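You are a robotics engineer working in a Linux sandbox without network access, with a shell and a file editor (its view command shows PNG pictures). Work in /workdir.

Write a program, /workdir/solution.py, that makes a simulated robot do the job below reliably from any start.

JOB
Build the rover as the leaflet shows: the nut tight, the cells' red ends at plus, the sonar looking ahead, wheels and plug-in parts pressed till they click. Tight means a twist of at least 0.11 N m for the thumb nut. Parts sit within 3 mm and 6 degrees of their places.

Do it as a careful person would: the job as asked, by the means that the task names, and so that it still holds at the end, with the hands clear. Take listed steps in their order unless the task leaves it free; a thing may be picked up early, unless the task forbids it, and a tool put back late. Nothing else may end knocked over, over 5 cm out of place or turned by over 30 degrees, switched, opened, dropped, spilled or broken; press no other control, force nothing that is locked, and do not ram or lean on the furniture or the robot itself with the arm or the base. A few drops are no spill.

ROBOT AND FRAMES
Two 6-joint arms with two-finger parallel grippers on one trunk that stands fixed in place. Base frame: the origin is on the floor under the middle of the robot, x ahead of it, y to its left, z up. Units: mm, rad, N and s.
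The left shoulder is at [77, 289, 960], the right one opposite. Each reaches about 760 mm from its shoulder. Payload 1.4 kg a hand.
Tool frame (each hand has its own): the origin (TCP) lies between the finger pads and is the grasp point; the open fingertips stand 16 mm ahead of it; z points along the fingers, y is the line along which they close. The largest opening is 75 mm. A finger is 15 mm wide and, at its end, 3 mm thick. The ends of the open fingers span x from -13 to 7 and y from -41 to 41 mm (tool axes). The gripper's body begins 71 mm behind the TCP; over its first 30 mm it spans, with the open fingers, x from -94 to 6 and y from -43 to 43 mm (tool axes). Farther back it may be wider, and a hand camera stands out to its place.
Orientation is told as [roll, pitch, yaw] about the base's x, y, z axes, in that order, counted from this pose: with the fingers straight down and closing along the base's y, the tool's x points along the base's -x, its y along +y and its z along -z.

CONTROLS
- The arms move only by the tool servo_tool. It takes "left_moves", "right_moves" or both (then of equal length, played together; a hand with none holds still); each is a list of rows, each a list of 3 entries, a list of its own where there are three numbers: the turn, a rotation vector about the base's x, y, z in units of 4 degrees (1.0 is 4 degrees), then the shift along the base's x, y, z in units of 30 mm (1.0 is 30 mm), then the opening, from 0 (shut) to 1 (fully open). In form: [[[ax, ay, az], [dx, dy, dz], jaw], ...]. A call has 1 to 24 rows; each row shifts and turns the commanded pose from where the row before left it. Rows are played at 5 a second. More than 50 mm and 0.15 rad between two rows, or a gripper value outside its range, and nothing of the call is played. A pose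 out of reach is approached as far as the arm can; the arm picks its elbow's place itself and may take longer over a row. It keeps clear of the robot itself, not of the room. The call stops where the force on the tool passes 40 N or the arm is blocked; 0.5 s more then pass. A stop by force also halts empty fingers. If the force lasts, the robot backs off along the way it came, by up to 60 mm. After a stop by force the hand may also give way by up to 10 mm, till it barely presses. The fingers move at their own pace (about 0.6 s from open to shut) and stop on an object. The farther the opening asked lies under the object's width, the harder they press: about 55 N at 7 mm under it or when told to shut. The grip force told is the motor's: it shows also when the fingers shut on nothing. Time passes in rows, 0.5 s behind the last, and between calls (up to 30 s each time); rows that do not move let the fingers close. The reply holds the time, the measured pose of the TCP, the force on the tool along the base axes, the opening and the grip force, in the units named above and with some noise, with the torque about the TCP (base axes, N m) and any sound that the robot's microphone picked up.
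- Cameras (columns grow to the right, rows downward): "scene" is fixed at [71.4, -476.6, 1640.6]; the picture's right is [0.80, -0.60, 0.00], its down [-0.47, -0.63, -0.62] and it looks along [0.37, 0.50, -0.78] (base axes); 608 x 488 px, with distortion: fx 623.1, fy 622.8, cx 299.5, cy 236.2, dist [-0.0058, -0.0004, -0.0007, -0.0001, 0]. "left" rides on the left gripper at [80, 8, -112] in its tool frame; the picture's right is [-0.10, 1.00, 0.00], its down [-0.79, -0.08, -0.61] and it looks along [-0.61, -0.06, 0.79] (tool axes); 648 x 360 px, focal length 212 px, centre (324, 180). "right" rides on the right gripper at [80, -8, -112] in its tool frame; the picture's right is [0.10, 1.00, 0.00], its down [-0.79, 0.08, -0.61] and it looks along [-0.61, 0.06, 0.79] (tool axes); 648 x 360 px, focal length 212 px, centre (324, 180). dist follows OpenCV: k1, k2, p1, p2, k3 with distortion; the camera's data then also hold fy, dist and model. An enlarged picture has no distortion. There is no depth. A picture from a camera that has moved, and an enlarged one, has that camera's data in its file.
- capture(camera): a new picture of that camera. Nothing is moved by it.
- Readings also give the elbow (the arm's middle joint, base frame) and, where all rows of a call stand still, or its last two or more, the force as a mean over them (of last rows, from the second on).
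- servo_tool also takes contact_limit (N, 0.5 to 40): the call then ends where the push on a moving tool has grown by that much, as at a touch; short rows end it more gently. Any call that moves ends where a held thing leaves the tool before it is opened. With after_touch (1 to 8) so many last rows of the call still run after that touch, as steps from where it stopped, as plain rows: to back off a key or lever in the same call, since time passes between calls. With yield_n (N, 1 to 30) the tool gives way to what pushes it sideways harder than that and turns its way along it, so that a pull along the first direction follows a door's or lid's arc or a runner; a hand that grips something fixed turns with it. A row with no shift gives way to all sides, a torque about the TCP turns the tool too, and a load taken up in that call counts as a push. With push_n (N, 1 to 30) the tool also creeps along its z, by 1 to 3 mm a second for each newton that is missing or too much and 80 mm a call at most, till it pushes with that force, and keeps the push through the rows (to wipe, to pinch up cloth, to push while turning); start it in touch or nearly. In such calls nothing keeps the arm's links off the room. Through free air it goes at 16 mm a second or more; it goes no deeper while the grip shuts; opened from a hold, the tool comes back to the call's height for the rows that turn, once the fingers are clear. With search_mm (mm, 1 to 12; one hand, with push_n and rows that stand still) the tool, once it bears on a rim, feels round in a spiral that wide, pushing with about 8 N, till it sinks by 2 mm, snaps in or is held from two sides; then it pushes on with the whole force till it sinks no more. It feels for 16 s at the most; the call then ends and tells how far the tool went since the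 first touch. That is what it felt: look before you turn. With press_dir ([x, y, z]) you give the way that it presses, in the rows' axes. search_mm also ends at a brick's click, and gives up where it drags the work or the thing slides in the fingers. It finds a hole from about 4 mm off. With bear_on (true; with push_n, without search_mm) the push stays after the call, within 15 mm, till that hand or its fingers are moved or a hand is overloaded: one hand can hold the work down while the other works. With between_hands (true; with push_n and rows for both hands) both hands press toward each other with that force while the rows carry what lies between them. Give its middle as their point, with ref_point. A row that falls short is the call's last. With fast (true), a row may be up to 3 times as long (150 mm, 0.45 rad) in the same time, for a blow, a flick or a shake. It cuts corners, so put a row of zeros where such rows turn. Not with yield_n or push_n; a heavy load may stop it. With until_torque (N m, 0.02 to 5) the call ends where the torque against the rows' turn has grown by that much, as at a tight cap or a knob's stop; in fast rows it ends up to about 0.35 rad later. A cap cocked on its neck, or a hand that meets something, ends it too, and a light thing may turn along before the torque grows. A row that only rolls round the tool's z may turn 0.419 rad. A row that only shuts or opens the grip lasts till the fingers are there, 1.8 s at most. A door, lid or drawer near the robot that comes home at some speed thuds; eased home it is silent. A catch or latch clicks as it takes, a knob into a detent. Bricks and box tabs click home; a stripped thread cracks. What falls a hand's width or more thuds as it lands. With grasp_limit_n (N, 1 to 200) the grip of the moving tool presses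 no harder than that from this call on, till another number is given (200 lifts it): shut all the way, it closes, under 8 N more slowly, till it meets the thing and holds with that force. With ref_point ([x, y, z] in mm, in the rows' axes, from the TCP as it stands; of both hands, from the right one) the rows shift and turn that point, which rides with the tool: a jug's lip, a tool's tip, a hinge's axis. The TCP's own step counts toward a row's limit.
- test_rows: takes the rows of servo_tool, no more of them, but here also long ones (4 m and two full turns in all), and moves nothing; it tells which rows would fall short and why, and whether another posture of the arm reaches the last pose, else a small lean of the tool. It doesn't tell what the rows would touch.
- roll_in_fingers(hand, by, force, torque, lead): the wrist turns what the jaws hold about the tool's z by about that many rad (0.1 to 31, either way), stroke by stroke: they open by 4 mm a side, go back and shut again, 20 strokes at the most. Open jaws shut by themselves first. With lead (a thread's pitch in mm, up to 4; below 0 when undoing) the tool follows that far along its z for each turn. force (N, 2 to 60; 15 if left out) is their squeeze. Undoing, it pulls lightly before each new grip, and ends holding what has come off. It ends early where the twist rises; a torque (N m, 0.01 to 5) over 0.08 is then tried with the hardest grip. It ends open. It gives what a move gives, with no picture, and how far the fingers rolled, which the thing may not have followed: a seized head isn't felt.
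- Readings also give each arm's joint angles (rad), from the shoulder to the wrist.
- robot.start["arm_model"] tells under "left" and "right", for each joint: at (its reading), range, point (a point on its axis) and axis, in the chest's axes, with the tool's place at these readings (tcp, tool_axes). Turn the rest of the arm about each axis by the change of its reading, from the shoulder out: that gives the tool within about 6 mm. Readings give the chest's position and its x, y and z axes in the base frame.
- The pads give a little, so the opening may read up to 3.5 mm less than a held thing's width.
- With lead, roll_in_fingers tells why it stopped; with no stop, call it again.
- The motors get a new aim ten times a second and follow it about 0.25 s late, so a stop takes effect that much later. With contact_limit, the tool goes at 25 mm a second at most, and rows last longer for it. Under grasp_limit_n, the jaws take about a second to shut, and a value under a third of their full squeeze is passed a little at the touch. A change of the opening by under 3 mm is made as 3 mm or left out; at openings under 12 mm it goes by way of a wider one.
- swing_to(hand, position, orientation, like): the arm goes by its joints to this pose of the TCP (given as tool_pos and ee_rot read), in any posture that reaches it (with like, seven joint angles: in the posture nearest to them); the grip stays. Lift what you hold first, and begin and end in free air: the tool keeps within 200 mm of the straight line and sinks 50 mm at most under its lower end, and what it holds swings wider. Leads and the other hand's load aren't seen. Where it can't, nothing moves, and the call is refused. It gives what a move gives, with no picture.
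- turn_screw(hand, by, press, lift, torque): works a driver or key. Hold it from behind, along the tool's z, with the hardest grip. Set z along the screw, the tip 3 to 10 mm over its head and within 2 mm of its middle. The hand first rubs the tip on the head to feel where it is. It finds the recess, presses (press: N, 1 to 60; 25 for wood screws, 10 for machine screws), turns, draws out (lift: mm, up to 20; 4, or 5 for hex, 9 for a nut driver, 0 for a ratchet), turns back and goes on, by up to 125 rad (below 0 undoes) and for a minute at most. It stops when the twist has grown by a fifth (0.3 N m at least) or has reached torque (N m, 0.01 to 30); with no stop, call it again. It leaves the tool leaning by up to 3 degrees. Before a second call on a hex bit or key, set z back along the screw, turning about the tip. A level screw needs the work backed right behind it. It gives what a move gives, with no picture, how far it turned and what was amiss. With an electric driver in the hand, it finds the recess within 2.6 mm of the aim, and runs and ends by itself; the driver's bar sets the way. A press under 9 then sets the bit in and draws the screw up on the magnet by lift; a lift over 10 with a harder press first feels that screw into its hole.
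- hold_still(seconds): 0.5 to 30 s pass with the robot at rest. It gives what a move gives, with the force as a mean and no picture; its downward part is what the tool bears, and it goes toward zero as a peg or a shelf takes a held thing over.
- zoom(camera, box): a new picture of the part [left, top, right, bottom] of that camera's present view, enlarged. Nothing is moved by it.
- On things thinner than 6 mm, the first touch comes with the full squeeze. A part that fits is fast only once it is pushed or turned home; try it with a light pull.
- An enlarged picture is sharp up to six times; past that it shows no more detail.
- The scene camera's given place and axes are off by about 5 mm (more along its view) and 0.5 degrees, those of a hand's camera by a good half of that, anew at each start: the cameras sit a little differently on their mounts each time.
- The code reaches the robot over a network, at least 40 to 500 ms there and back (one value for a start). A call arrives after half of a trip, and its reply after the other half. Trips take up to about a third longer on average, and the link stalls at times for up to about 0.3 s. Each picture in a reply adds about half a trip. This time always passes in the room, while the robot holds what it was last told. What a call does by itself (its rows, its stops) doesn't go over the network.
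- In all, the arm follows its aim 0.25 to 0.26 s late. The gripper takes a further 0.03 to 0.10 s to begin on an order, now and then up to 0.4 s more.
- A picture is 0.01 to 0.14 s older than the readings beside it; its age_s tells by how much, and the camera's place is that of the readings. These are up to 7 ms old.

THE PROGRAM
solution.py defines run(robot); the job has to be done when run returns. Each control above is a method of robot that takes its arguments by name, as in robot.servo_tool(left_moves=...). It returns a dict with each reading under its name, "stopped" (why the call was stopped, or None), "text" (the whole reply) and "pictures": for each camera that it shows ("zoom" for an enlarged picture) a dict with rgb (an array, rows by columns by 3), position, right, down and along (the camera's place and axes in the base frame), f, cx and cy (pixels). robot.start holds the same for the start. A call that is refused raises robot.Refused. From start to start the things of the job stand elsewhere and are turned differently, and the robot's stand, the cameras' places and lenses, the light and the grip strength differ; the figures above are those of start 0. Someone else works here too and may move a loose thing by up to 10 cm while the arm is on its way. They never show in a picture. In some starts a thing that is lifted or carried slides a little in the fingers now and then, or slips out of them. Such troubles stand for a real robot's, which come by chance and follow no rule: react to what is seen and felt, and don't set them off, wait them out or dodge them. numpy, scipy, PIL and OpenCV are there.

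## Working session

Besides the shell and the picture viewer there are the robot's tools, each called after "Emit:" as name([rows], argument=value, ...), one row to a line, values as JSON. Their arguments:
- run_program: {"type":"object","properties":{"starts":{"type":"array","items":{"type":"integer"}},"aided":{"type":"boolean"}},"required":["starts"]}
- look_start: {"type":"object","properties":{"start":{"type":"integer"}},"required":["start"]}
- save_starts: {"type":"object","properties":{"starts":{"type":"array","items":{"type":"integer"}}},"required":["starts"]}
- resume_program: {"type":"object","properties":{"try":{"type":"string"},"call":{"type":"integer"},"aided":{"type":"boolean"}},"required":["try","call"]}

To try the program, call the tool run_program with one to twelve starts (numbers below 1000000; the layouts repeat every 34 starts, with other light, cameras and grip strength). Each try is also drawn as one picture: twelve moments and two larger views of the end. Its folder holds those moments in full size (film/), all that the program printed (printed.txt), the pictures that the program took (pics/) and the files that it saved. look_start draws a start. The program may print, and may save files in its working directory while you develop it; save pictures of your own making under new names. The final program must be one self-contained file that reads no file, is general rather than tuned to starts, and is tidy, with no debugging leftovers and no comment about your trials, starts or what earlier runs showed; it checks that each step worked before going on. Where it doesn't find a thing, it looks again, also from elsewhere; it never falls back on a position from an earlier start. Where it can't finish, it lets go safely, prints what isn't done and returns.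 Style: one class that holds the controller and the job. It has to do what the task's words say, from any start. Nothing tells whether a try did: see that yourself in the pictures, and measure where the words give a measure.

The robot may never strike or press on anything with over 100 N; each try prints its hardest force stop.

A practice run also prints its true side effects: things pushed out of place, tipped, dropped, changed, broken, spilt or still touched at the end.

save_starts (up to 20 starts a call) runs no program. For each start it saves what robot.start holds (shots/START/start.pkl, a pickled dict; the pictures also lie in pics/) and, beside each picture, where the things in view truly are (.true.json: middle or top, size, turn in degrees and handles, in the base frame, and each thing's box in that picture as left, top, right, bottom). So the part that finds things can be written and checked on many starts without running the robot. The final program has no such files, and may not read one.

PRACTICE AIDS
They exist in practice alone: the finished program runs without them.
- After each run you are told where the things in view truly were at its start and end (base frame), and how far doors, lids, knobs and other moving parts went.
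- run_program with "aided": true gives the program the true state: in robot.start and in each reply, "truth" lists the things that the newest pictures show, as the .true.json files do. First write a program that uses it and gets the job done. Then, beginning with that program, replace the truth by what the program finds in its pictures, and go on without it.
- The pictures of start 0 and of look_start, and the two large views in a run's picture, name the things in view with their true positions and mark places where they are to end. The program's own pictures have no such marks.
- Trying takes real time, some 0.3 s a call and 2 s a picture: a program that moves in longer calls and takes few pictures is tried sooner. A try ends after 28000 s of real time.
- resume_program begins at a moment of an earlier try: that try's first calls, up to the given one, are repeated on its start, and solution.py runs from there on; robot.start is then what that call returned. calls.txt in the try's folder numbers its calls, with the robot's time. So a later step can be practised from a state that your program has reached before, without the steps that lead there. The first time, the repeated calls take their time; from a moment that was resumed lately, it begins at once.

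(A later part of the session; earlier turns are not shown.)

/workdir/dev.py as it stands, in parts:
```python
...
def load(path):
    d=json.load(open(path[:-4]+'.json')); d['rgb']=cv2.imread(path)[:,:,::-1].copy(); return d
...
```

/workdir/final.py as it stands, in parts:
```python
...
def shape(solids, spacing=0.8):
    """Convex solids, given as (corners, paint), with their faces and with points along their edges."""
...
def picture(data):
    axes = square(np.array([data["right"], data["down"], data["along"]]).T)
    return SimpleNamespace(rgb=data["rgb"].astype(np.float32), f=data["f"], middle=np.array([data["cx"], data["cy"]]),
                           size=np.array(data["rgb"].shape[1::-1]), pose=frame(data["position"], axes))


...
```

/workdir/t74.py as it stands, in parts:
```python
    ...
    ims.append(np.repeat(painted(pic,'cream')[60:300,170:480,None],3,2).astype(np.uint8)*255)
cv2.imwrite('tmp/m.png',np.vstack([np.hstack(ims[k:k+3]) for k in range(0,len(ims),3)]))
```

Emit:
run_program(starts=[137,138,139,140,141,142,143,144,145,146,147,148])

```text
start 137: the program ran to its end; ended at 1977 s after 1079 calls; force stops 0; side effects: none; picture: runs/082_start137/film.png
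truly, at the start (base frame, mm): rover chassis middle [449.0, 46.0, 766.0], turned -91.0 degrees; gear motor middle [341.0, 212.0, 750.0], turned -61.0 degrees; gear motor middle [392.0, -56.0, 750.0], turned -79.0 degrees; motor clamp middle [414.0, 174.0, 746.0], turned -146.0 degrees; rover wheel middle [492.0, 364.0, 768.0], turned -157.0 degrees; round cell middle [468.0, 311.0, 755.0], turned -67.0 degrees; line sensor middle [282.0, -159.0, 747.0], turned -102.0 degrees; rover wheel middle [523.0, 291.0, 768.0], turned -157.0 degrees; round cell middle [432.0, 296.0, 755.0], turned -67.0 degrees; line sensor middle [499.0, 169.0, 747.0], turned 34.0 degrees; thumb nut middle [544.0, 171.0, 747.0], turned -36.0 degrees; rover controller middle [457.0, -244.0, 748.0], turned -98.0 degrees; radio module middle [287.0, -93.0, 748.0], turned -170.0 degrees; sonar module middle [449.0, -66.0, 750.0], turned 36.0 degrees; tail lamp middle [336.0, -213.0, 748.0], turned 176.0 degrees; wheel rest middle [474.0, 314.0, 747.0], turned -67.0 degrees
truly, at the end (base frame, mm): rover chassis middle [375.0, 97.0, 766.0], turned -90.0 degrees; gear motor middle [445.0, 132.0, 762.0], turned -69.0 degrees; gear motor middle [444.0, 61.0, 762.0], turned -91.0 degrees; motor clamp middle [444.0, 97.0, 774.0], turned 90.0 degrees; rover wheel middle [445.0, 156.0, 762.0], turned 0.0 degrees; round cell middle [395.0, 97.0, 761.0], turned -91.0 degrees; line sensor middle [269.0, 61.0, 765.0], turned -91.0 degrees; round cell middle [353.0, 97.0, 761.0], turned -90.0 degrees; line sensor middle [269.0, 135.0, 765.0], turned -91.0 degrees; thumb nut middle [445.0, 97.0, 788.0], turned -138.0 degrees; rover controller middle [310.0, 118.0, 760.0], turned -91.0 degrees; radio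 module middle [310.0, 67.0, 760.0], turned 89.0 degrees; sonar module middle [265.0, 98.0, 766.0], turned -91.0 degrees; tail lamp middle [486.0, 97.0, 770.0], turned -14.0 degrees; small propeller middle [305.0, 645.0, 746.0], turned -86.0 degrees; small propeller middle [357.0, 645.0, 746.0], turned -89.0 degrees
Setback (mount the gear motor): the gear motor is not where it was.
The rover is built.

start 138: the program ran to its end; ended at 2911 s after 1345 calls; force stops 0; side effects: none; picture: runs/082_start138/film.png
truly, at the start (base frame, mm): rover chassis middle [505.0, 75.0, 766.0], turned -92.0 degrees; gear motor middle [341.0, 243.0, 750.0], turned -95.0 degrees; gear motor middle [391.0, -98.0, 750.0], turned -116.0 degrees; motor clamp middle [486.0, 464.0, 746.0], turned -35.0 degrees; rover wheel middle [538.0, 331.0, 768.0], turned 174.0 degrees; round cell middle [493.0, 295.0, 755.0], turned -96.0 degrees; line sensor middle [330.0, -93.0, 747.0], turned -11.0 degrees; rover wheel middle [530.0, 251.0, 768.0], turned 174.0 degrees; round cell middle [453.0, 299.0, 755.0], turned -96.0 degrees; line sensor middle [308.0, -171.0, 747.0], turned -102.0 degrees; thumb nut middle [543.0, 181.0, 747.0], turned -108.0 degrees; rover controller middle [671.0, -197.0, 748.0], turned 175.0 degrees; radio module middle [491.0, -316.0, 748.0], turned 84.0 degrees; sonar module middle [371.0, -194.0, 750.0], turned 63.0 degrees; tail lamp middle [470.0, -104.0, 748.0], turned 56.0 degrees; small propeller middle [355.0, 695.0, 746.0], turned -86.0 degrees
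truly, at the end (base frame, mm): rover chassis middle [409.0, -169.0, 766.0], turned -91.0 degrees; gear motor middle [478.0, -205.0, 762.0], turned 88.0 degrees; gear motor middle [479.0, -134.0, 762.0], turned 143.0 degrees; motor clamp middle [478.0, -170.0, 774.0], turned 89.0 degrees; rover wheel middle [479.0, -110.0, 762.0], turned -1.0 degrees; round cell middle [428.0, -169.0, 761.0], turned -91.0 degrees; line sensor middle [302.0, -204.0, 765.0], turned 89.0 degrees; rover wheel middle [477.0, -229.0, 762.0], turned 179.0 degrees; round cell middle [386.0, -168.0, 761.0], turned -90.0 degrees; line sensor middle [303.0, -130.0, 765.0], turned 179.0 degrees; thumb nut middle [478.0, -170.0, 788.0], turned 132.0 degrees; rover controller middle [344.0, -148.0, 760.0], turned -91.0 degrees; radio module middle [343.0, -199.0, 760.0], turned 89.0 degrees; sonar module middle [298.0, -167.0, 766.0], turned -91.0 degrees; tail lamp middle [519.0, -170.0, 770.0], turned -15.0 degrees; small propeller middle [355.0, 695.0, 746.0], turned -86.0 degrees
Setback (mount the gear motor): stopped in row 8 (left hand): the held thing left the tool; the commanded pose is now the measured one.
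Setback (mount the gear motor): the gear motor slipped out of the fingers.
The rover is built.

start 139: the program ran to its end; ended at 2150 s after 1277 calls; force stops 0; side effects: none; picture: runs/082_start139/film.png
truly, at the start (base frame, mm): rover chassis middle [501.0, 201.0, 766.0], turned 81.0 degrees; gear motor middle [440.0, 325.0, 750.0], turned -73.0 degrees; gear motor middle [477.0, 73.0, 750.0], turned -106.0 degrees; motor clamp middle [448.0, 526.0, 746.0], turned -62.0 degrees; rover wheel middle [642.0, 471.0, 768.0], turned 165.0 degrees; round cell middle [591.0, 444.0, 755.0], turned -105.0 degrees; line sensor middle [459.0, -21.0, 747.0], turned -42.0 degrees; rover wheel middle [621.0, 394.0, 768.0], turned 165.0 degrees; round cell middle [553.0, 455.0, 755.0], turned -105.0 degrees; line sensor middle [536.0, -177.0, 747.0], turned 109.0 degrees; thumb nut middle [636.0, 318.0, 747.0], turned -42.0 degrees; rover controller middle [511.0, 315.0, 748.0], turned -2.0 degrees; radio module middle [455.0, -145.0, 748.0], turned 60.0 degrees; sonar module middle [410.0, 38.0, 750.0], turned 8.0 degrees; tail lamp middle [606.0, -53.0, 748.0], turned 47.0 degrees; small propeller middle [405.0, 795.0, 746.0], turned -86.0 degrees
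truly, at the end (base frame, mm): rover chassis middle [452.0, 195.0, 766.0], turned 94.0 degrees; gear motor middle [380.0, 226.0, 762.0], turned 87.0 degrees; motor clamp middle [382.0, 190.0, 774.0], turned 94.0 degrees; rover wheel middle [387.0, 130.0, 762.0], turned -176.0 degrees; round cell middle [474.0, 196.0, 761.0], turned 94.0 degrees; line sensor middle [556.0, 239.0, 765.0], turned 94.0 degrees; rover wheel middle [379.0, 250.0, 762.0], turned 3.0 degrees; round cell middle [433.0, 193.0, 761.0], turned 94.0 degrees; line sensor middle [561.0, 165.0, 765.0], turned -176.0 degrees; rover controller middle [519.0, 179.0, 760.0], turned -87.0 degrees; radio module middle [515.0, 230.0, 760.0], turned 94.0 degrees; sonar module middle [562.0, 202.0, 766.0], turned 94.0 degrees; tail lamp middle [342.0, 187.0, 770.0], turned -40.0 degrees; small propeller middle [405.0, 795.0, 746.0], turned -86.0 degrees; wheel rest middle [597.0, 440.0, 747.0], turned -106.0 degrees; small propeller middle [457.0, 795.0, 746.0], turned -89.0 degrees
Setback (bring the chassis within reach): the chassis is not where it was.
The rover is built.

start 140: the program ran to its end; ended at 2330 s after 1350 calls; force stops 0; side effects: none; picture: runs/082_start140/film.png
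truly, at the start (base frame, mm): rover chassis middle [442.0, 56.0, 766.0], turned -80.0 degrees; gear motor middle [395.0, 216.0, 750.0], turned -97.0 degrees; gear motor middle [485.0, -158.0, 750.0], turned -108.0 degrees; motor clamp middle [553.0, 409.0, 746.0], turned 150.0 degrees; rover wheel middle [538.0, 265.0, 768.0], turned 178.0 degrees; round cell middle [494.0, 226.0, 755.0], turned -92.0 degrees; line sensor middle [351.0, -314.0, 747.0], turned 153.0 degrees; rover wheel middle [535.0, 185.0, 768.0], turned 178.0 degrees; round cell middle [454.0, 228.0, 755.0], turned -92.0 degrees; line sensor middle [359.0, -207.0, 747.0], turned -180.0 degrees; thumb nut middle [607.0, 40.0, 747.0], turned -78.0 degrees; rover controller middle [334.0, 195.0, 748.0], turned 126.0 degrees; radio module middle [386.0, -71.0, 748.0], turned 101.0 degrees; sonar module middle [401.0, -263.0, 750.0], turned -1.0 degrees; tail lamp middle [663.0, -161.0, 748.0], turned 172.0 degrees; small propeller middle [355.0, 645.0, 746.0], turned -86.0 degrees
truly, at the end (base frame, mm): rover chassis middle [409.0, -162.0, 766.0], turned -88.0 degrees; gear motor middle [477.0, -125.0, 762.0], turned -87.0 degrees; gear motor middle [479.0, -196.0, 762.0], turned -94.0 degrees; motor clamp middle [478.0, -160.0, 774.0], turned -88.0 degrees; rover wheel middle [476.0, -100.0, 762.0], turned 2.0 degrees; round cell middle [428.0, -162.0, 761.0], turned -88.0 degrees; line sensor middle [304.0, -202.0, 765.0], turned 92.0 degrees; rover wheel middle [480.0, -220.0, 762.0], turned -178.0 degrees; round cell middle [386.0, -163.0, 761.0], turned -88.0 degrees; line sensor middle [301.0, -128.0, 765.0], turned -178.0 degrees; thumb nut middle [478.0, -160.0, 788.0], turned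 -136.0 degrees; rover controller middle [343.0, -144.0, 760.0], turned -88.0 degrees; radio module middle [344.0, -195.0, 760.0], turned 92.0 degrees; sonar module middle [299.0, -165.0, 766.0], turned -88.0 degrees; tail lamp middle [519.0, -159.0, 770.0], turned 105.0 degrees; small propeller middle [355.0, 645.0, 746.0], turned -86.0 degrees
Setback (mount the motor clamp): the motor clamp is not where it was.
The rover is built.

start 141: the program ran to its end; ended at 2056 s after 1229 calls; force stops 0; side effects: none; picture: runs/082_start141/film.png
truly, at the start (base frame, mm): rover chassis middle [435.0, -28.0, 766.0], turned 178.0 degrees; gear motor middle [294.0, -1.0, 750.0], turned -118.0 degrees; gear motor middle [291.0, -248.0, 750.0], turned -103.0 degrees; motor clamp middle [353.0, 247.0, 746.0], turned 41.0 degrees; rover wheel middle [538.0, 229.0, 768.0], turned -179.0 degrees; round cell middle [497.0, 188.0, 755.0], turned -89.0 degrees; line sensor middle [475.0, -246.0, 747.0], turned -111.0 degrees; rover wheel middle [539.0, 149.0, 768.0], turned -179.0 degrees; round cell middle [457.0, 188.0, 755.0], turned -89.0 degrees; line sensor middle [353.0, -148.0, 747.0], turned -103.0 degrees; thumb nut middle [563.0, 54.0, 747.0], turned -87.0 degrees; rover controller middle [552.0, -72.0, 748.0], turned -35.0 degrees; radio module middle [399.0, -259.0, 748.0], turned 70.0 degrees; sonar module middle [331.0, -438.0, 750.0], turned -1.0 degrees; tail lamp middle [354.0, -203.0, 748.0], turned -30.0 degrees; small propeller middle [305.0, 545.0, 746.0], turned -86.0 degrees
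truly, at the end (base frame, mm): rover chassis middle [371.0, -90.0, 766.0], turned -91.0 degrees; gear motor middle [440.0, -126.0, 762.0], turned 73.0 degrees; gear motor middle [441.0, -55.0, 762.0], turned 89.0 degrees; motor clamp middle [441.0, -91.0, 774.0], turned -91.0 degrees; rover wheel middle [441.0, -31.0, 762.0], turned -1.0 degrees; round cell middle [391.0, -90.0, 761.0], turned -91.0 degrees; line sensor middle [264.0, -125.0, 765.0], turned 89.0 degrees; rover wheel middle [440.0, -150.0, 762.0], turned 179.0 degrees; round cell middle [349.0, -89.0, 762.0], turned -90.0 degrees; line sensor middle [265.0, -51.0, 765.0], turned 180.0 degrees; thumb nut middle [441.0, -90.0, 788.0], turned -178.0 degrees; rover controller middle [306.0, -69.0, 760.0], turned 89.0 degrees; radio module middle [305.0, -120.0, 760.0], turned 89.0 degrees; sonar module middle [261.0, -88.0, 766.0], turned -91.0 degrees; tail lamp middle [482.0, -91.0, 770.0], turned -137.0 degrees; small propeller middle [305.0, 545.0, 746.0], turned -86.0 degrees
Setback (mount the sonar): the sonar is not where it was.
The rover is built.

start 142: the program ran to its end; ended at 2672 s after 1288 calls; force stops 0; side effects: none; picture: runs/082_start142/film.png
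truly, at the start (base frame, mm): rover chassis middle [406.0, -12.0, 766.0], turned -91.0 degrees; gear motor middle [364.0, 123.0, 750.0], turned -127.0 degrees; gear motor middle [381.0, -221.0, 750.0], turned -95.0 degrees; motor clamp middle [301.0, 221.0, 746.0], turned 35.0 degrees; rover wheel middle [536.0, 290.0, 768.0], turned 153.0 degrees; round cell middle [481.0, 273.0, 755.0], turned -117.0 degrees; line sensor middle [522.0, -99.0, 747.0], turned 61.0 degrees; rover wheel middle [500.0, 218.0, 768.0], turned 153.0 degrees; round cell middle [445.0, 291.0, 755.0], turned -117.0 degrees; line sensor middle [508.0, -160.0, 747.0], turned 122.0 degrees; thumb nut middle [502.0, 82.0, 747.0], turned 40.0 degrees; rover controller middle [409.0, -114.0, 748.0], turned 1.0 degrees; radio module middle [486.0, -214.0, 748.0], turned -9.0 degrees; sonar module middle [300.0, -208.0, 750.0], turned 106.0 degrees; tail lamp middle [478.0, -361.0, 748.0], turned -99.0 degrees; wheel rest middle [487.0, 270.0, 747.0], turned -117.0 degrees
truly, at the end (base frame, mm): rover chassis middle [374.0, -98.0, 766.0], turned -89.0 degrees; gear motor middle [443.0, -62.0, 762.0], turned -89.0 degrees; gear motor middle [444.0, -133.0, 762.0], turned -102.0 degrees; motor clamp middle [443.0, -98.0, 774.0], turned -89.0 degrees; round cell middle [394.0, -98.0, 761.0], turned -90.0 degrees; line sensor middle [267.0, -63.0, 765.0], turned 1.0 degrees; rover wheel middle [444.0, -157.0, 762.0], turned -179.0 degrees; round cell middle [352.0, -99.0, 761.0], turned -89.0 degrees; line sensor middle [268.0, -137.0, 765.0], turned 1.0 degrees; thumb nut middle [444.0, -97.0, 788.0], turned 31.0 degrees; rover controller middle [308.0, -79.0, 760.0], turned 91.0 degrees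; radio module middle [309.0, -130.0, 760.0], turned 91.0 degrees; sonar module middle [264.0, -100.0, 766.0], turned -89.0 degrees; tail lamp middle [485.0, -97.0, 770.0], turned -150.0 degrees; small propeller middle [305.0, 595.0, 746.0], turned -86.0 degrees; small propeller middle [357.0, 595.0, 746.0], turned -89.0 degrees
The rover is built.

start 143: the program ran to its end; ended at 2149 s after 1025 calls; force stops 0; side effects: none; picture: runs/082_start143/film.png
truly, at the start (base frame, mm): rover chassis middle [432.0, 97.0, 766.0], turned -86.0 degrees; gear motor middle [299.0, 240.0, 750.0], turned -120.0 degrees; gear motor middle [459.0, -29.0, 750.0], turned -92.0 degrees; motor clamp middle [368.0, 229.0, 746.0], turned -10.0 degrees; rover wheel middle [542.0, 341.0, 768.0], turned 179.0 degrees; round cell middle [499.0, 302.0, 755.0], turned -91.0 degrees; line sensor middle [436.0, -213.0, 747.0], turned 127.0 degrees; rover wheel middle [541.0, 261.0, 768.0], turned 179.0 degrees; round cell middle [459.0, 302.0, 755.0], turned -91.0 degrees; line sensor middle [533.0, -4.0, 747.0], turned 38.0 degrees; thumb nut middle [538.0, 197.0, 747.0], turned -68.0 degrees; rover controller middle [466.0, -132.0, 748.0], turned -52.0 degrees; radio module middle [341.0, -313.0, 748.0], turned -159.0 degrees; sonar module middle [370.0, -33.0, 750.0], turned -142.0 degrees; tail lamp middle [401.0, -137.0, 748.0], turned 146.0 degrees; small propeller middle [305.0, 695.0, 746.0], turned -86.0 degrees
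truly, at the end (base frame, mm): rover chassis middle [398.0, 132.0, 766.0], turned -88.0 degrees; gear motor middle [469.0, 98.0, 762.0], turned 101.0 degrees; gear motor middle [467.0, 170.0, 762.0], turned 92.0 degrees; motor clamp middle [468.0, 134.0, 774.0], turned -88.0 degrees; rover wheel middle [470.0, 74.0, 762.0], turned -178.0 degrees; round cell middle [418.0, 132.0, 761.0], turned -88.0 degrees; line sensor middle [293.0, 91.0, 765.0], turned 2.0 degrees; rover wheel middle [466.0, 194.0, 762.0], turned 2.0 degrees; round cell middle [376.0, 131.0, 761.0], turned -88.0 degrees; line sensor middle [291.0, 165.0, 765.0], turned 92.0 degrees; thumb nut middle [468.0, 134.0, 788.0], turned -57.0 degrees; rover controller middle [332.0, 150.0, 760.0], turned 92.0 degrees; radio module middle [334.0, 99.0, 760.0], turned -89.0 degrees; sonar module middle [288.0, 128.0, 766.0], turned -89.0 degrees; tail lamp middle [509.0, 135.0, 770.0], turned 137.0 degrees; small propeller middle [305.0, 695.0, 746.0], turned -86.0 degrees
The rover is built.

start 144: the program ran to its end; ended at 2064 s after 1132 calls; force stops 0; side effects: none; picture: runs/082_start144/film.png
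truly, at the start (base frame, mm): rover chassis middle [422.0, -41.0, 766.0], turned -86.0 degrees; gear motor middle [348.0, 131.0, 750.0], turned -86.0 degrees; gear motor middle [371.0, -251.0, 750.0], turned -55.0 degrees; motor clamp middle [424.0, 329.0, 746.0], turned 10.0 degrees; rover wheel middle [519.0, 235.0, 768.0], turned 177.0 degrees; round cell middle [475.0, 197.0, 755.0], turned -93.0 degrees; line sensor middle [463.0, -317.0, 747.0], turned 138.0 degrees; rover wheel middle [515.0, 155.0, 768.0], turned 177.0 degrees; round cell middle [435.0, 199.0, 755.0], turned -93.0 degrees; line sensor middle [501.0, -132.0, 747.0], turned 6.0 degrees; thumb nut middle [478.0, 71.0, 747.0], turned 74.0 degrees; rover controller middle [599.0, -439.0, 748.0], turned 97.0 degrees; radio module middle [458.0, -380.0, 748.0], turned -8.0 degrees; sonar module middle [340.0, -432.0, 750.0], turned 88.0 degrees; tail lamp middle [330.0, -168.0, 748.0], turned 74.0 degrees; small propeller middle [305.0, 545.0, 746.0], turned -86.0 degrees
truly, at the end (base frame, mm): rover chassis middle [387.0, -90.0, 766.0], turned -90.0 degrees; gear motor middle [456.0, -54.0, 762.0], turned -90.0 degrees; gear motor middle [456.0, -125.0, 762.0], turned -80.0 degrees; motor clamp middle [456.0, -90.0, 774.0], turned -90.0 degrees; rover wheel middle [456.0, -150.0, 762.0], turned -179.0 degrees; round cell middle [406.0, -90.0, 761.0], turned -89.0 degrees; line sensor middle [280.0, -128.0, 765.0], turned -90.0 degrees; rover wheel middle [456.0, -30.0, 762.0], turned 0.0 degrees; round cell middle [364.0, -90.0, 761.0], turned -89.0 degrees; line sensor middle [280.0, -54.0, 765.0], turned 0.0 degrees; thumb nut middle [456.0, -90.0, 788.0], turned 39.0 degrees; rover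 controller middle [321.0, -71.0, 760.0], turned 90.0 degrees; radio module middle [321.0, -122.0, 760.0], turned 90.0 degrees; sonar module middle [276.0, -91.0, 766.0], turned -90.0 degrees; tail lamp middle [497.0, -90.0, 770.0], turned -180.0 degrees; small propeller middle [305.0, 545.0, 746.0], turned -86.0 degrees
Setback (bring the chassis within reach): the line sensor is not where it was.
The rover is built.

start 145: the program ran to its end; ended at 2046 s after 1217 calls; force stops 0; side effects: none; picture: runs/082_start145/film.png
truly, at the start (base frame, mm): rover chassis middle [388.0, -113.0, 766.0], turned -90.0 degrees; gear motor middle [378.0, -10.0, 750.0], turned -119.0 degrees; gear motor middle [396.0, -234.0, 750.0], turned -111.0 degrees; motor clamp middle [277.0, 3.0, 746.0], turned -155.0 degrees; rover wheel middle [429.0, 190.0, 768.0], turned -152.0 degrees; round cell middle [411.0, 135.0, 755.0], turned -62.0 degrees; line sensor middle [463.0, -272.0, 747.0], turned 39.0 degrees; rover wheel middle [467.0, 120.0, 768.0], turned -152.0 degrees; round cell middle [376.0, 116.0, 755.0], turned -62.0 degrees; line sensor middle [256.0, -265.0, 747.0], turned -130.0 degrees; thumb nut middle [472.0, -12.0, 747.0], turned -114.0 degrees; rover controller middle [401.0, -415.0, 748.0], turned 51.0 degrees; radio module middle [284.0, -218.0, 748.0], turned 119.0 degrees; sonar module middle [467.0, -225.0, 750.0], turned 177.0 degrees; tail lamp middle [304.0, -261.0, 748.0], turned -171.0 degrees; small propeller middle [307.0, 495.0, 746.0], turned -89.0 degrees
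truly, at the end (base frame, mm): rover chassis middle [370.0, -101.0, 766.0], turned -89.0 degrees; gear motor middle [439.0, -64.0, 762.0], turned -88.0 degrees; gear motor middle [440.0, -135.0, 762.0], turned -93.0 degrees; motor clamp middle [439.0, -100.0, 774.0], turned -89.0 degrees; rover wheel middle [440.0, -159.0, 762.0], turned -179.0 degrees; round cell middle [390.0, -100.0, 761.0], turned -89.0 degrees; line sensor middle [263.0, -65.0, 765.0], turned 0.0 degrees; rover wheel middle [439.0, -40.0, 762.0], turned 1.0 degrees; round cell middle [348.0, -101.0, 761.0], turned -89.0 degrees; line sensor middle [264.0, -139.0, 765.0], turned 0.0 degrees; thumb nut middle [440.0, -100.0, 788.0], turned 132.0 degrees; rover controller middle [304.0, -82.0, 760.0], turned 90.0 degrees; radio module middle [305.0, -133.0, 760.0], turned -89.0 degrees; sonar module middle [260.0, -102.0, 766.0], turned -89.0 degrees; tail lamp middle [481.0, -99.0, 770.0], turned -97.0 degrees; small propeller middle [255.0, 495.0, 746.0], turned -86.0 degrees
Setback (mount the cell): the cell is not where it was.
The rover is built.

start 146: the program ran to its end; ended at 2483 s after 1404 calls; force stops 0; side effects: none; picture: runs/082_start146/film.png
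truly, at the start (base frame, mm): rover chassis middle [391.0, 89.0, 766.0], turned -80.0 degrees; gear motor middle [305.0, 210.0, 750.0], turned -115.0 degrees; gear motor middle [362.0, -80.0, 750.0], turned -77.0 degrees; motor clamp middle [673.0, 376.0, 746.0], turned -26.0 degrees; rover wheel middle [498.0, 399.0, 768.0], turned -167.0 degrees; round cell middle [467.0, 350.0, 755.0], turned -77.0 degrees; line sensor middle [516.0, 197.0, 747.0], turned -16.0 degrees; rover wheel middle [516.0, 321.0, 768.0], turned -167.0 degrees; round cell middle [428.0, 341.0, 755.0], turned -77.0 degrees; line sensor middle [328.0, -146.0, 747.0], turned 161.0 degrees; thumb nut middle [442.0, 187.0, 747.0], turned -169.0 degrees; rover controller middle [521.0, -44.0, 748.0], turned 77.0 degrees; radio module middle [469.0, -269.0, 748.0], turned -18.0 degrees; sonar module middle [452.0, -136.0, 750.0], turned -8.0 degrees; tail lamp middle [582.0, -163.0, 748.0], turned -117.0 degrees; small propeller middle [305.0, 695.0, 746.0], turned -86.0 degrees
truly, at the end (base frame, mm): rover chassis middle [370.0, 115.0, 766.0], turned -90.0 degrees; gear motor middle [439.0, 79.0, 762.0], turned -48.0 degrees; gear motor middle [439.0, 150.0, 762.0], turned 90.0 degrees; motor clamp middle [439.0, 115.0, 774.0], turned -90.0 degrees; rover wheel middle [439.0, 174.0, 762.0], turned 0.0 degrees; round cell middle [389.0, 115.0, 761.0], turned -90.0 degrees; line sensor middle [263.0, 152.0, 765.0], turned -90.0 degrees; rover wheel middle [439.0, 55.0, 762.0], turned 180.0 degrees; round cell middle [347.0, 115.0, 761.0], turned -90.0 degrees; line sensor middle [263.0, 78.0, 765.0], turned -91.0 degrees; thumb nut middle [439.0, 114.0, 788.0], turned 176.0 degrees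; rover controller middle [304.0, 135.0, 760.0], turned 89.0 degrees; radio module middle [304.0, 84.0, 760.0], turned 89.0 degrees; sonar module middle [259.0, 116.0, 766.0], turned -91.0 degrees; tail lamp middle [480.0, 114.0, 770.0], turned 17.0 degrees; small propeller middle [305.0, 695.0, 746.0], turned -86.0 degrees
Setback (mount the gear motor): stopped in row 8 (left hand): the held thing left the tool; the commanded pose is now the measured one.
Setback (mount the gear motor): the gear motor slipped out of the fingers.
Setback (mount the wheel): the wheel does not go on.
Setback (mount the sonar): the sonar is not where it was.
The rover is built.

start 147: the program ran to its end; ended at 2097 s after 1081 calls; force stops 0; side effects: none; picture: runs/082_start147/film.png
truly, at the start (base frame, mm): rover chassis middle [400.0, 99.0, 766.0], turned -79.0 degrees; gear motor middle [337.0, 282.0, 750.0], turned -80.0 degrees; gear motor middle [291.0, -18.0, 750.0], turned -59.0 degrees; motor clamp middle [682.0, 367.0, 746.0], turned -120.0 degrees; rover wheel middle [490.0, 419.0, 768.0], turned 175.0 degrees; round cell middle [445.0, 383.0, 755.0], turned -95.0 degrees; line sensor middle [462.0, 206.0, 747.0], turned -54.0 degrees; rover wheel middle [483.0, 339.0, 768.0], turned 175.0 degrees; round cell middle [405.0, 386.0, 755.0], turned -95.0 degrees; line sensor middle [464.0, -111.0, 747.0], turned -90.0 degrees; thumb nut middle [549.0, 228.0, 747.0], turned 139.0 degrees; rover controller middle [472.0, -264.0, 748.0], turned 39.0 degrees; radio module middle [515.0, -141.0, 748.0], turned -27.0 degrees; sonar module middle [525.0, -84.0, 750.0], turned -62.0 degrees; tail lamp middle [612.0, -154.0, 748.0], turned 108.0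 degrees; small propeller middle [305.0, 695.0, 746.0], turned -86.0 degrees
truly, at the end (base frame, mm): rover chassis middle [373.0, 95.0, 766.0], turned -88.0 degrees; gear motor middle [441.0, 133.0, 762.0], turned -86.0 degrees; gear motor middle [443.0, 62.0, 762.0], turned -88.0 degrees; motor clamp middle [442.0, 98.0, 774.0], turned 92.0 degrees; rover wheel middle [444.0, 38.0, 762.0], turned -178.0 degrees; round cell middle [392.0, 96.0, 762.0], turned -88.0 degrees; line sensor middle [267.0, 54.0, 765.0], turned -88.0 degrees; rover wheel middle [440.0, 157.0, 762.0], turned 2.0 degrees; round cell middle [350.0, 94.0, 762.0], turned -88.0 degrees; line sensor middle [265.0, 128.0, 765.0], turned -178.0 degrees; thumb nut middle [442.0, 98.0, 788.0], turned 177.0 degrees; rover controller middle [306.0, 113.0, 760.0], turned 92.0 degrees; radio module middle [308.0, 62.0, 760.0], turned 92.0 degrees; sonar module middle [262.0, 91.0, 766.0], turned -88.0 degrees; tail lamp middle [483.0, 99.0, 770.0], turned -10.0 degrees; wheel rest middle [452.0, 382.0, 747.0], turned -95.0 degrees
Setback (mount the gear motor): the gear motor is not where it was.
The rover is built.

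start 148: the program ran to its end; ended at 1916 s after 1160 calls; force stops 0; side effects: none; picture: runs/082_start148/film.png
truly, at the start (base frame, mm): rover chassis middle [488.0, 56.0, 766.0], turned -95.0 degrees; gear motor middle [320.0, 127.0, 750.0], turned -94.0 degrees; gear motor middle [484.0, -53.0, 750.0], turned -102.0 degrees; motor clamp middle [377.0, 306.0, 746.0], turned -127.0 degrees; rover wheel middle [581.0, 329.0, 768.0], turned 159.0 degrees; round cell middle [527.0, 306.0, 755.0], turned -111.0 degrees; line sensor middle [426.0, -32.0, 747.0], turned -81.0 degrees; rover wheel middle [553.0, 254.0, 768.0], turned 159.0 degrees; round cell middle [490.0, 320.0, 755.0], turned -111.0 degrees; line sensor middle [348.0, -77.0, 747.0], turned 77.0 degrees; thumb nut middle [490.0, 162.0, 747.0], turned -65.0 degrees; rover controller middle [389.0, 160.0, 748.0], turned 30.0 degrees; radio module middle [546.0, -281.0, 748.0], turned -163.0 degrees; sonar module middle [495.0, -120.0, 750.0], turned 4.0 degrees; tail lamp middle [478.0, -266.0, 748.0], turned -121.0 degrees; small propeller middle [355.0, 645.0, 746.0], turned -86.0 degrees
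truly, at the end (base frame, mm): rover chassis middle [417.0, 145.0, 766.0], turned -89.0 degrees; gear motor middle [487.0, 111.0, 762.0], turned 90.0 degrees; gear motor middle [486.0, 182.0, 762.0], turned 131.0 degrees; motor clamp middle [486.0, 147.0, 774.0], turned 91.0 degrees; rover wheel middle [487.0, 87.0, 762.0], turned -179.0 degrees; round cell middle [437.0, 146.0, 761.0], turned -89.0 degrees; line sensor middle [310.0, 181.0, 765.0], turned 1.0 degrees; rover wheel middle [486.0, 206.0, 762.0], turned 1.0 degrees; round cell middle [395.0, 145.0, 761.0], turned -89.0 degrees; line sensor middle [311.0, 107.0, 765.0], turned -180.0 degrees; thumb nut middle [487.0, 146.0, 788.0], turned -152.0 degrees; rover controller middle [351.0, 165.0, 760.0], turned -90.0 degrees; radio module middle [352.0, 114.0, 760.0], turned -89.0 degrees; sonar module middle [307.0, 144.0, 766.0], turned -90.0 degrees; tail lamp middle [528.0, 147.0, 770.0], turned 17.0 degrees; small propeller middle [355.0, 645.0, 746.0], turned -86.0 degrees
The rover is built.
```

```bash
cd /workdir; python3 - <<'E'
from PIL import Image
im=Image.open('/workdir/runs/082_start137/film.png'); print(im.size)
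E
ls runs/082_start137 runs/082_start137/film; for s in 137 138 139 140 141 142 143 144 145 146 147 148; do ls runs/082_start$s/pics | wc -l; done | tr '\n' ' '; head -5 runs/082_start137/calls.txt; df -h /workdir | tail -1
```

```text
(1280, 1000)
runs/082_start137:
calls.txt
film
film.png
pics
printed.txt
solution.py

runs/082_start137/film:
00_0s.png
01_49s.png
02_101s.png
03_185s.png
04_294s.png
05_459s.png
06_666s.png
07_822s.png
08_1015s.png
09_1318s.png
10_1624s.png
11_1977s.png
592 704 636 686 684 690 572 616 636 834 578 624 1 0.9 s swing_to
2 1.8 s swing_to
3 2.7 s swing_to
4 5.8 s servo_tool
5 6.7 s swing_to
/dev/vda        252G   35G   47G  43% /
```

View /workdir/runs/082_start139/film.png

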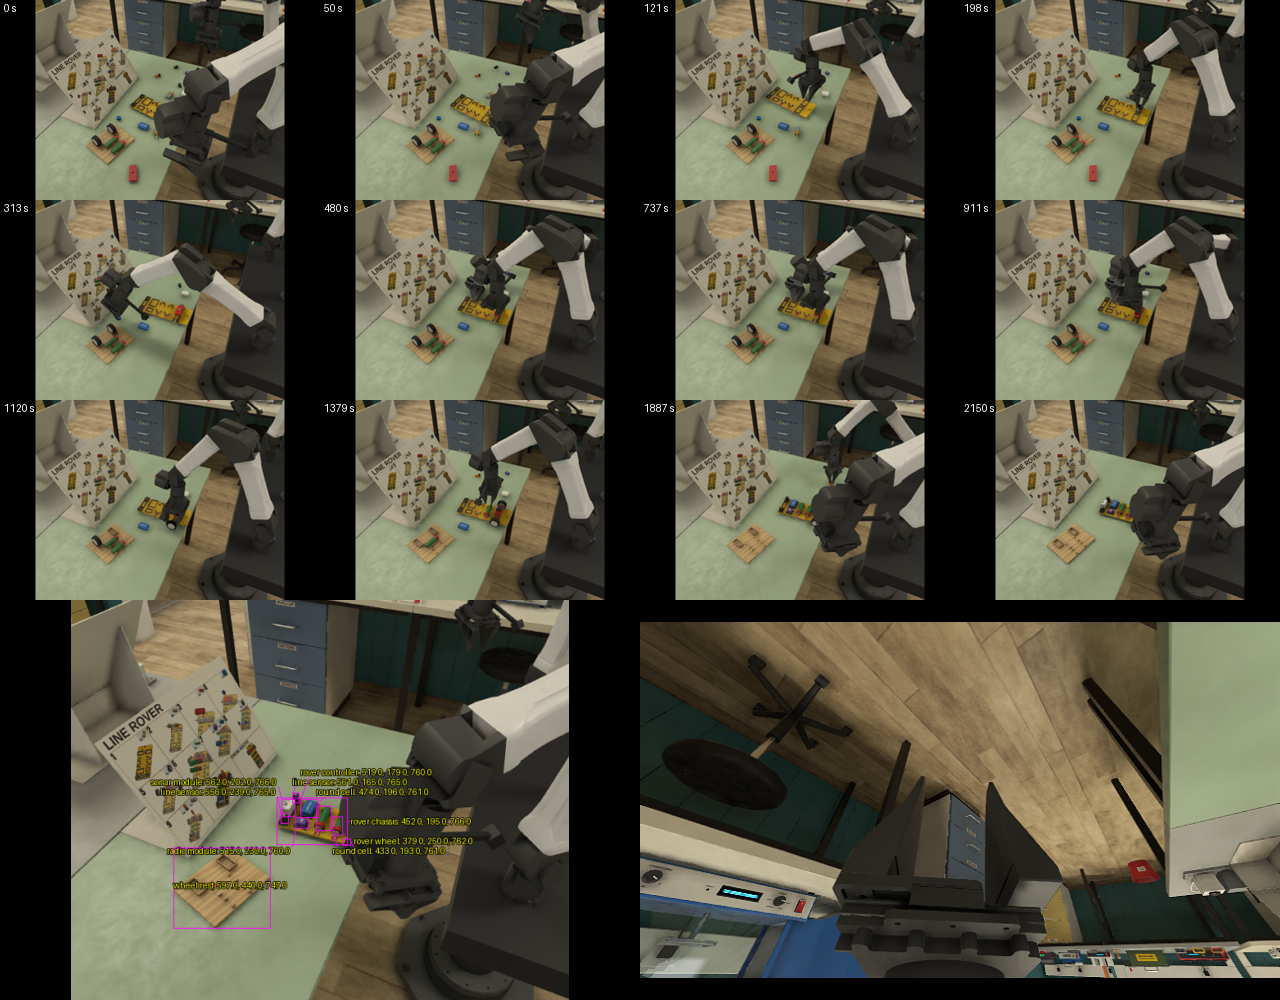

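```bash
cd /workdir; cat > t86.py <<'E'
"""late hand pictures that look at the tail: t86.py run x y yaw ..."""
import sys,json,glob,numpy as np,cv2
out=[]
for run,x,y,a in zip(*[iter(sys.argv[1:])]*4):
    a=np.radians(float(a)); P=np.array([float(x),float(y),770])+69.5*np.array([-np.sin(a),np.cos(a),0])
    W=[P+s*68*np.array([np.cos(a),np.sin(a),0]) for s in(-1,1)]
    fs=sorted(glob.glob('runs/%s/pics/*.json'%run),key=lambda f:int(f.split('/')[-1].split('_')[0])); got=[]
    for f in fs[::-1]:
        d=json.load(open(f)); im=cv2.imread(f[:-4]+'png'); R=np.array([d['right'],d['down'],d['along']]); ok=0
        for Q in W+[P]:
            L=R@(Q-np.array(d['position'])); u=d['cx']+d['f']*L[0]/L[2]; v=d['cy']+d['f']*L[1]/L[2]
            ok+=L[2]>0 and 0<u<im.shape[1] and 0<v<im.shape[0]
        if ok>=2:
            im=cv2.resize(im,(520,290)); cv2.putText(im,run[-3:]+' call '+f.split('/')[-1].split('_')[0],(4,18),0,.6,(0,255,255),2); got.append((ok,im))
        if len(got)>14: break
    got=[g[1] for g in sorted(got,key=lambda g:-g[0])[:9:3]]
    out.append(np.hstack(got+[np.zeros((290,520,3),np.uint8)]*(3-len(got))))
cv2.imwrite('tmp/m.png',np.vstack(out))
E
python3 t86.py 082_start137 375 97 -90 082_start139 452 195 94 082_start142 374 -98 -89
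```

```text
(no output)
```

View /workdir/tmp/m.png

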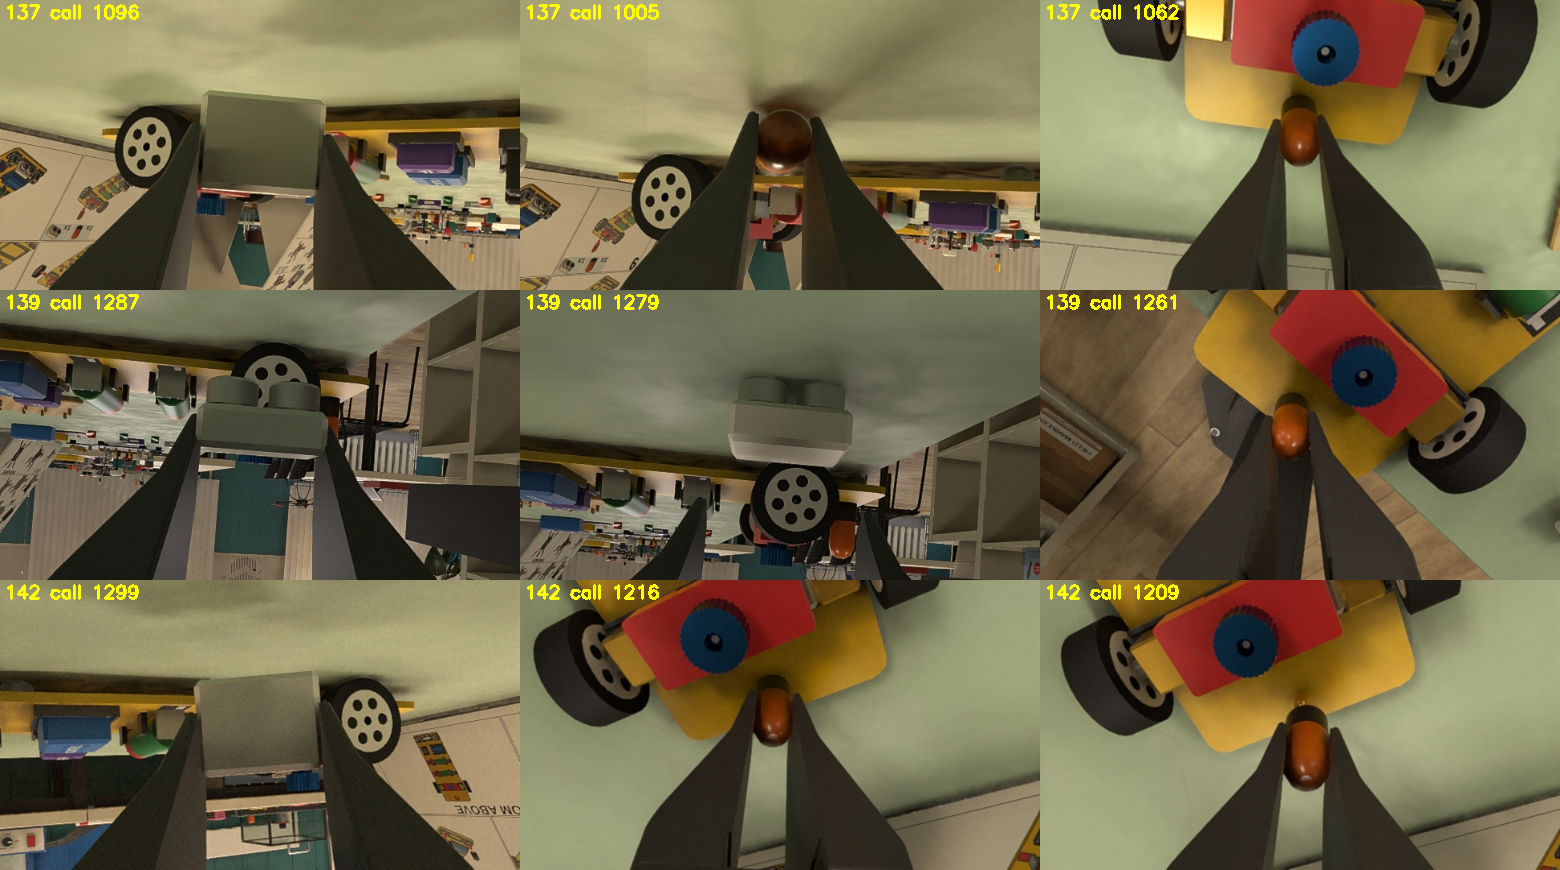

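```bash
cd /workdir; cmp solution.py final_082.py && echo same
```

```text
same
```

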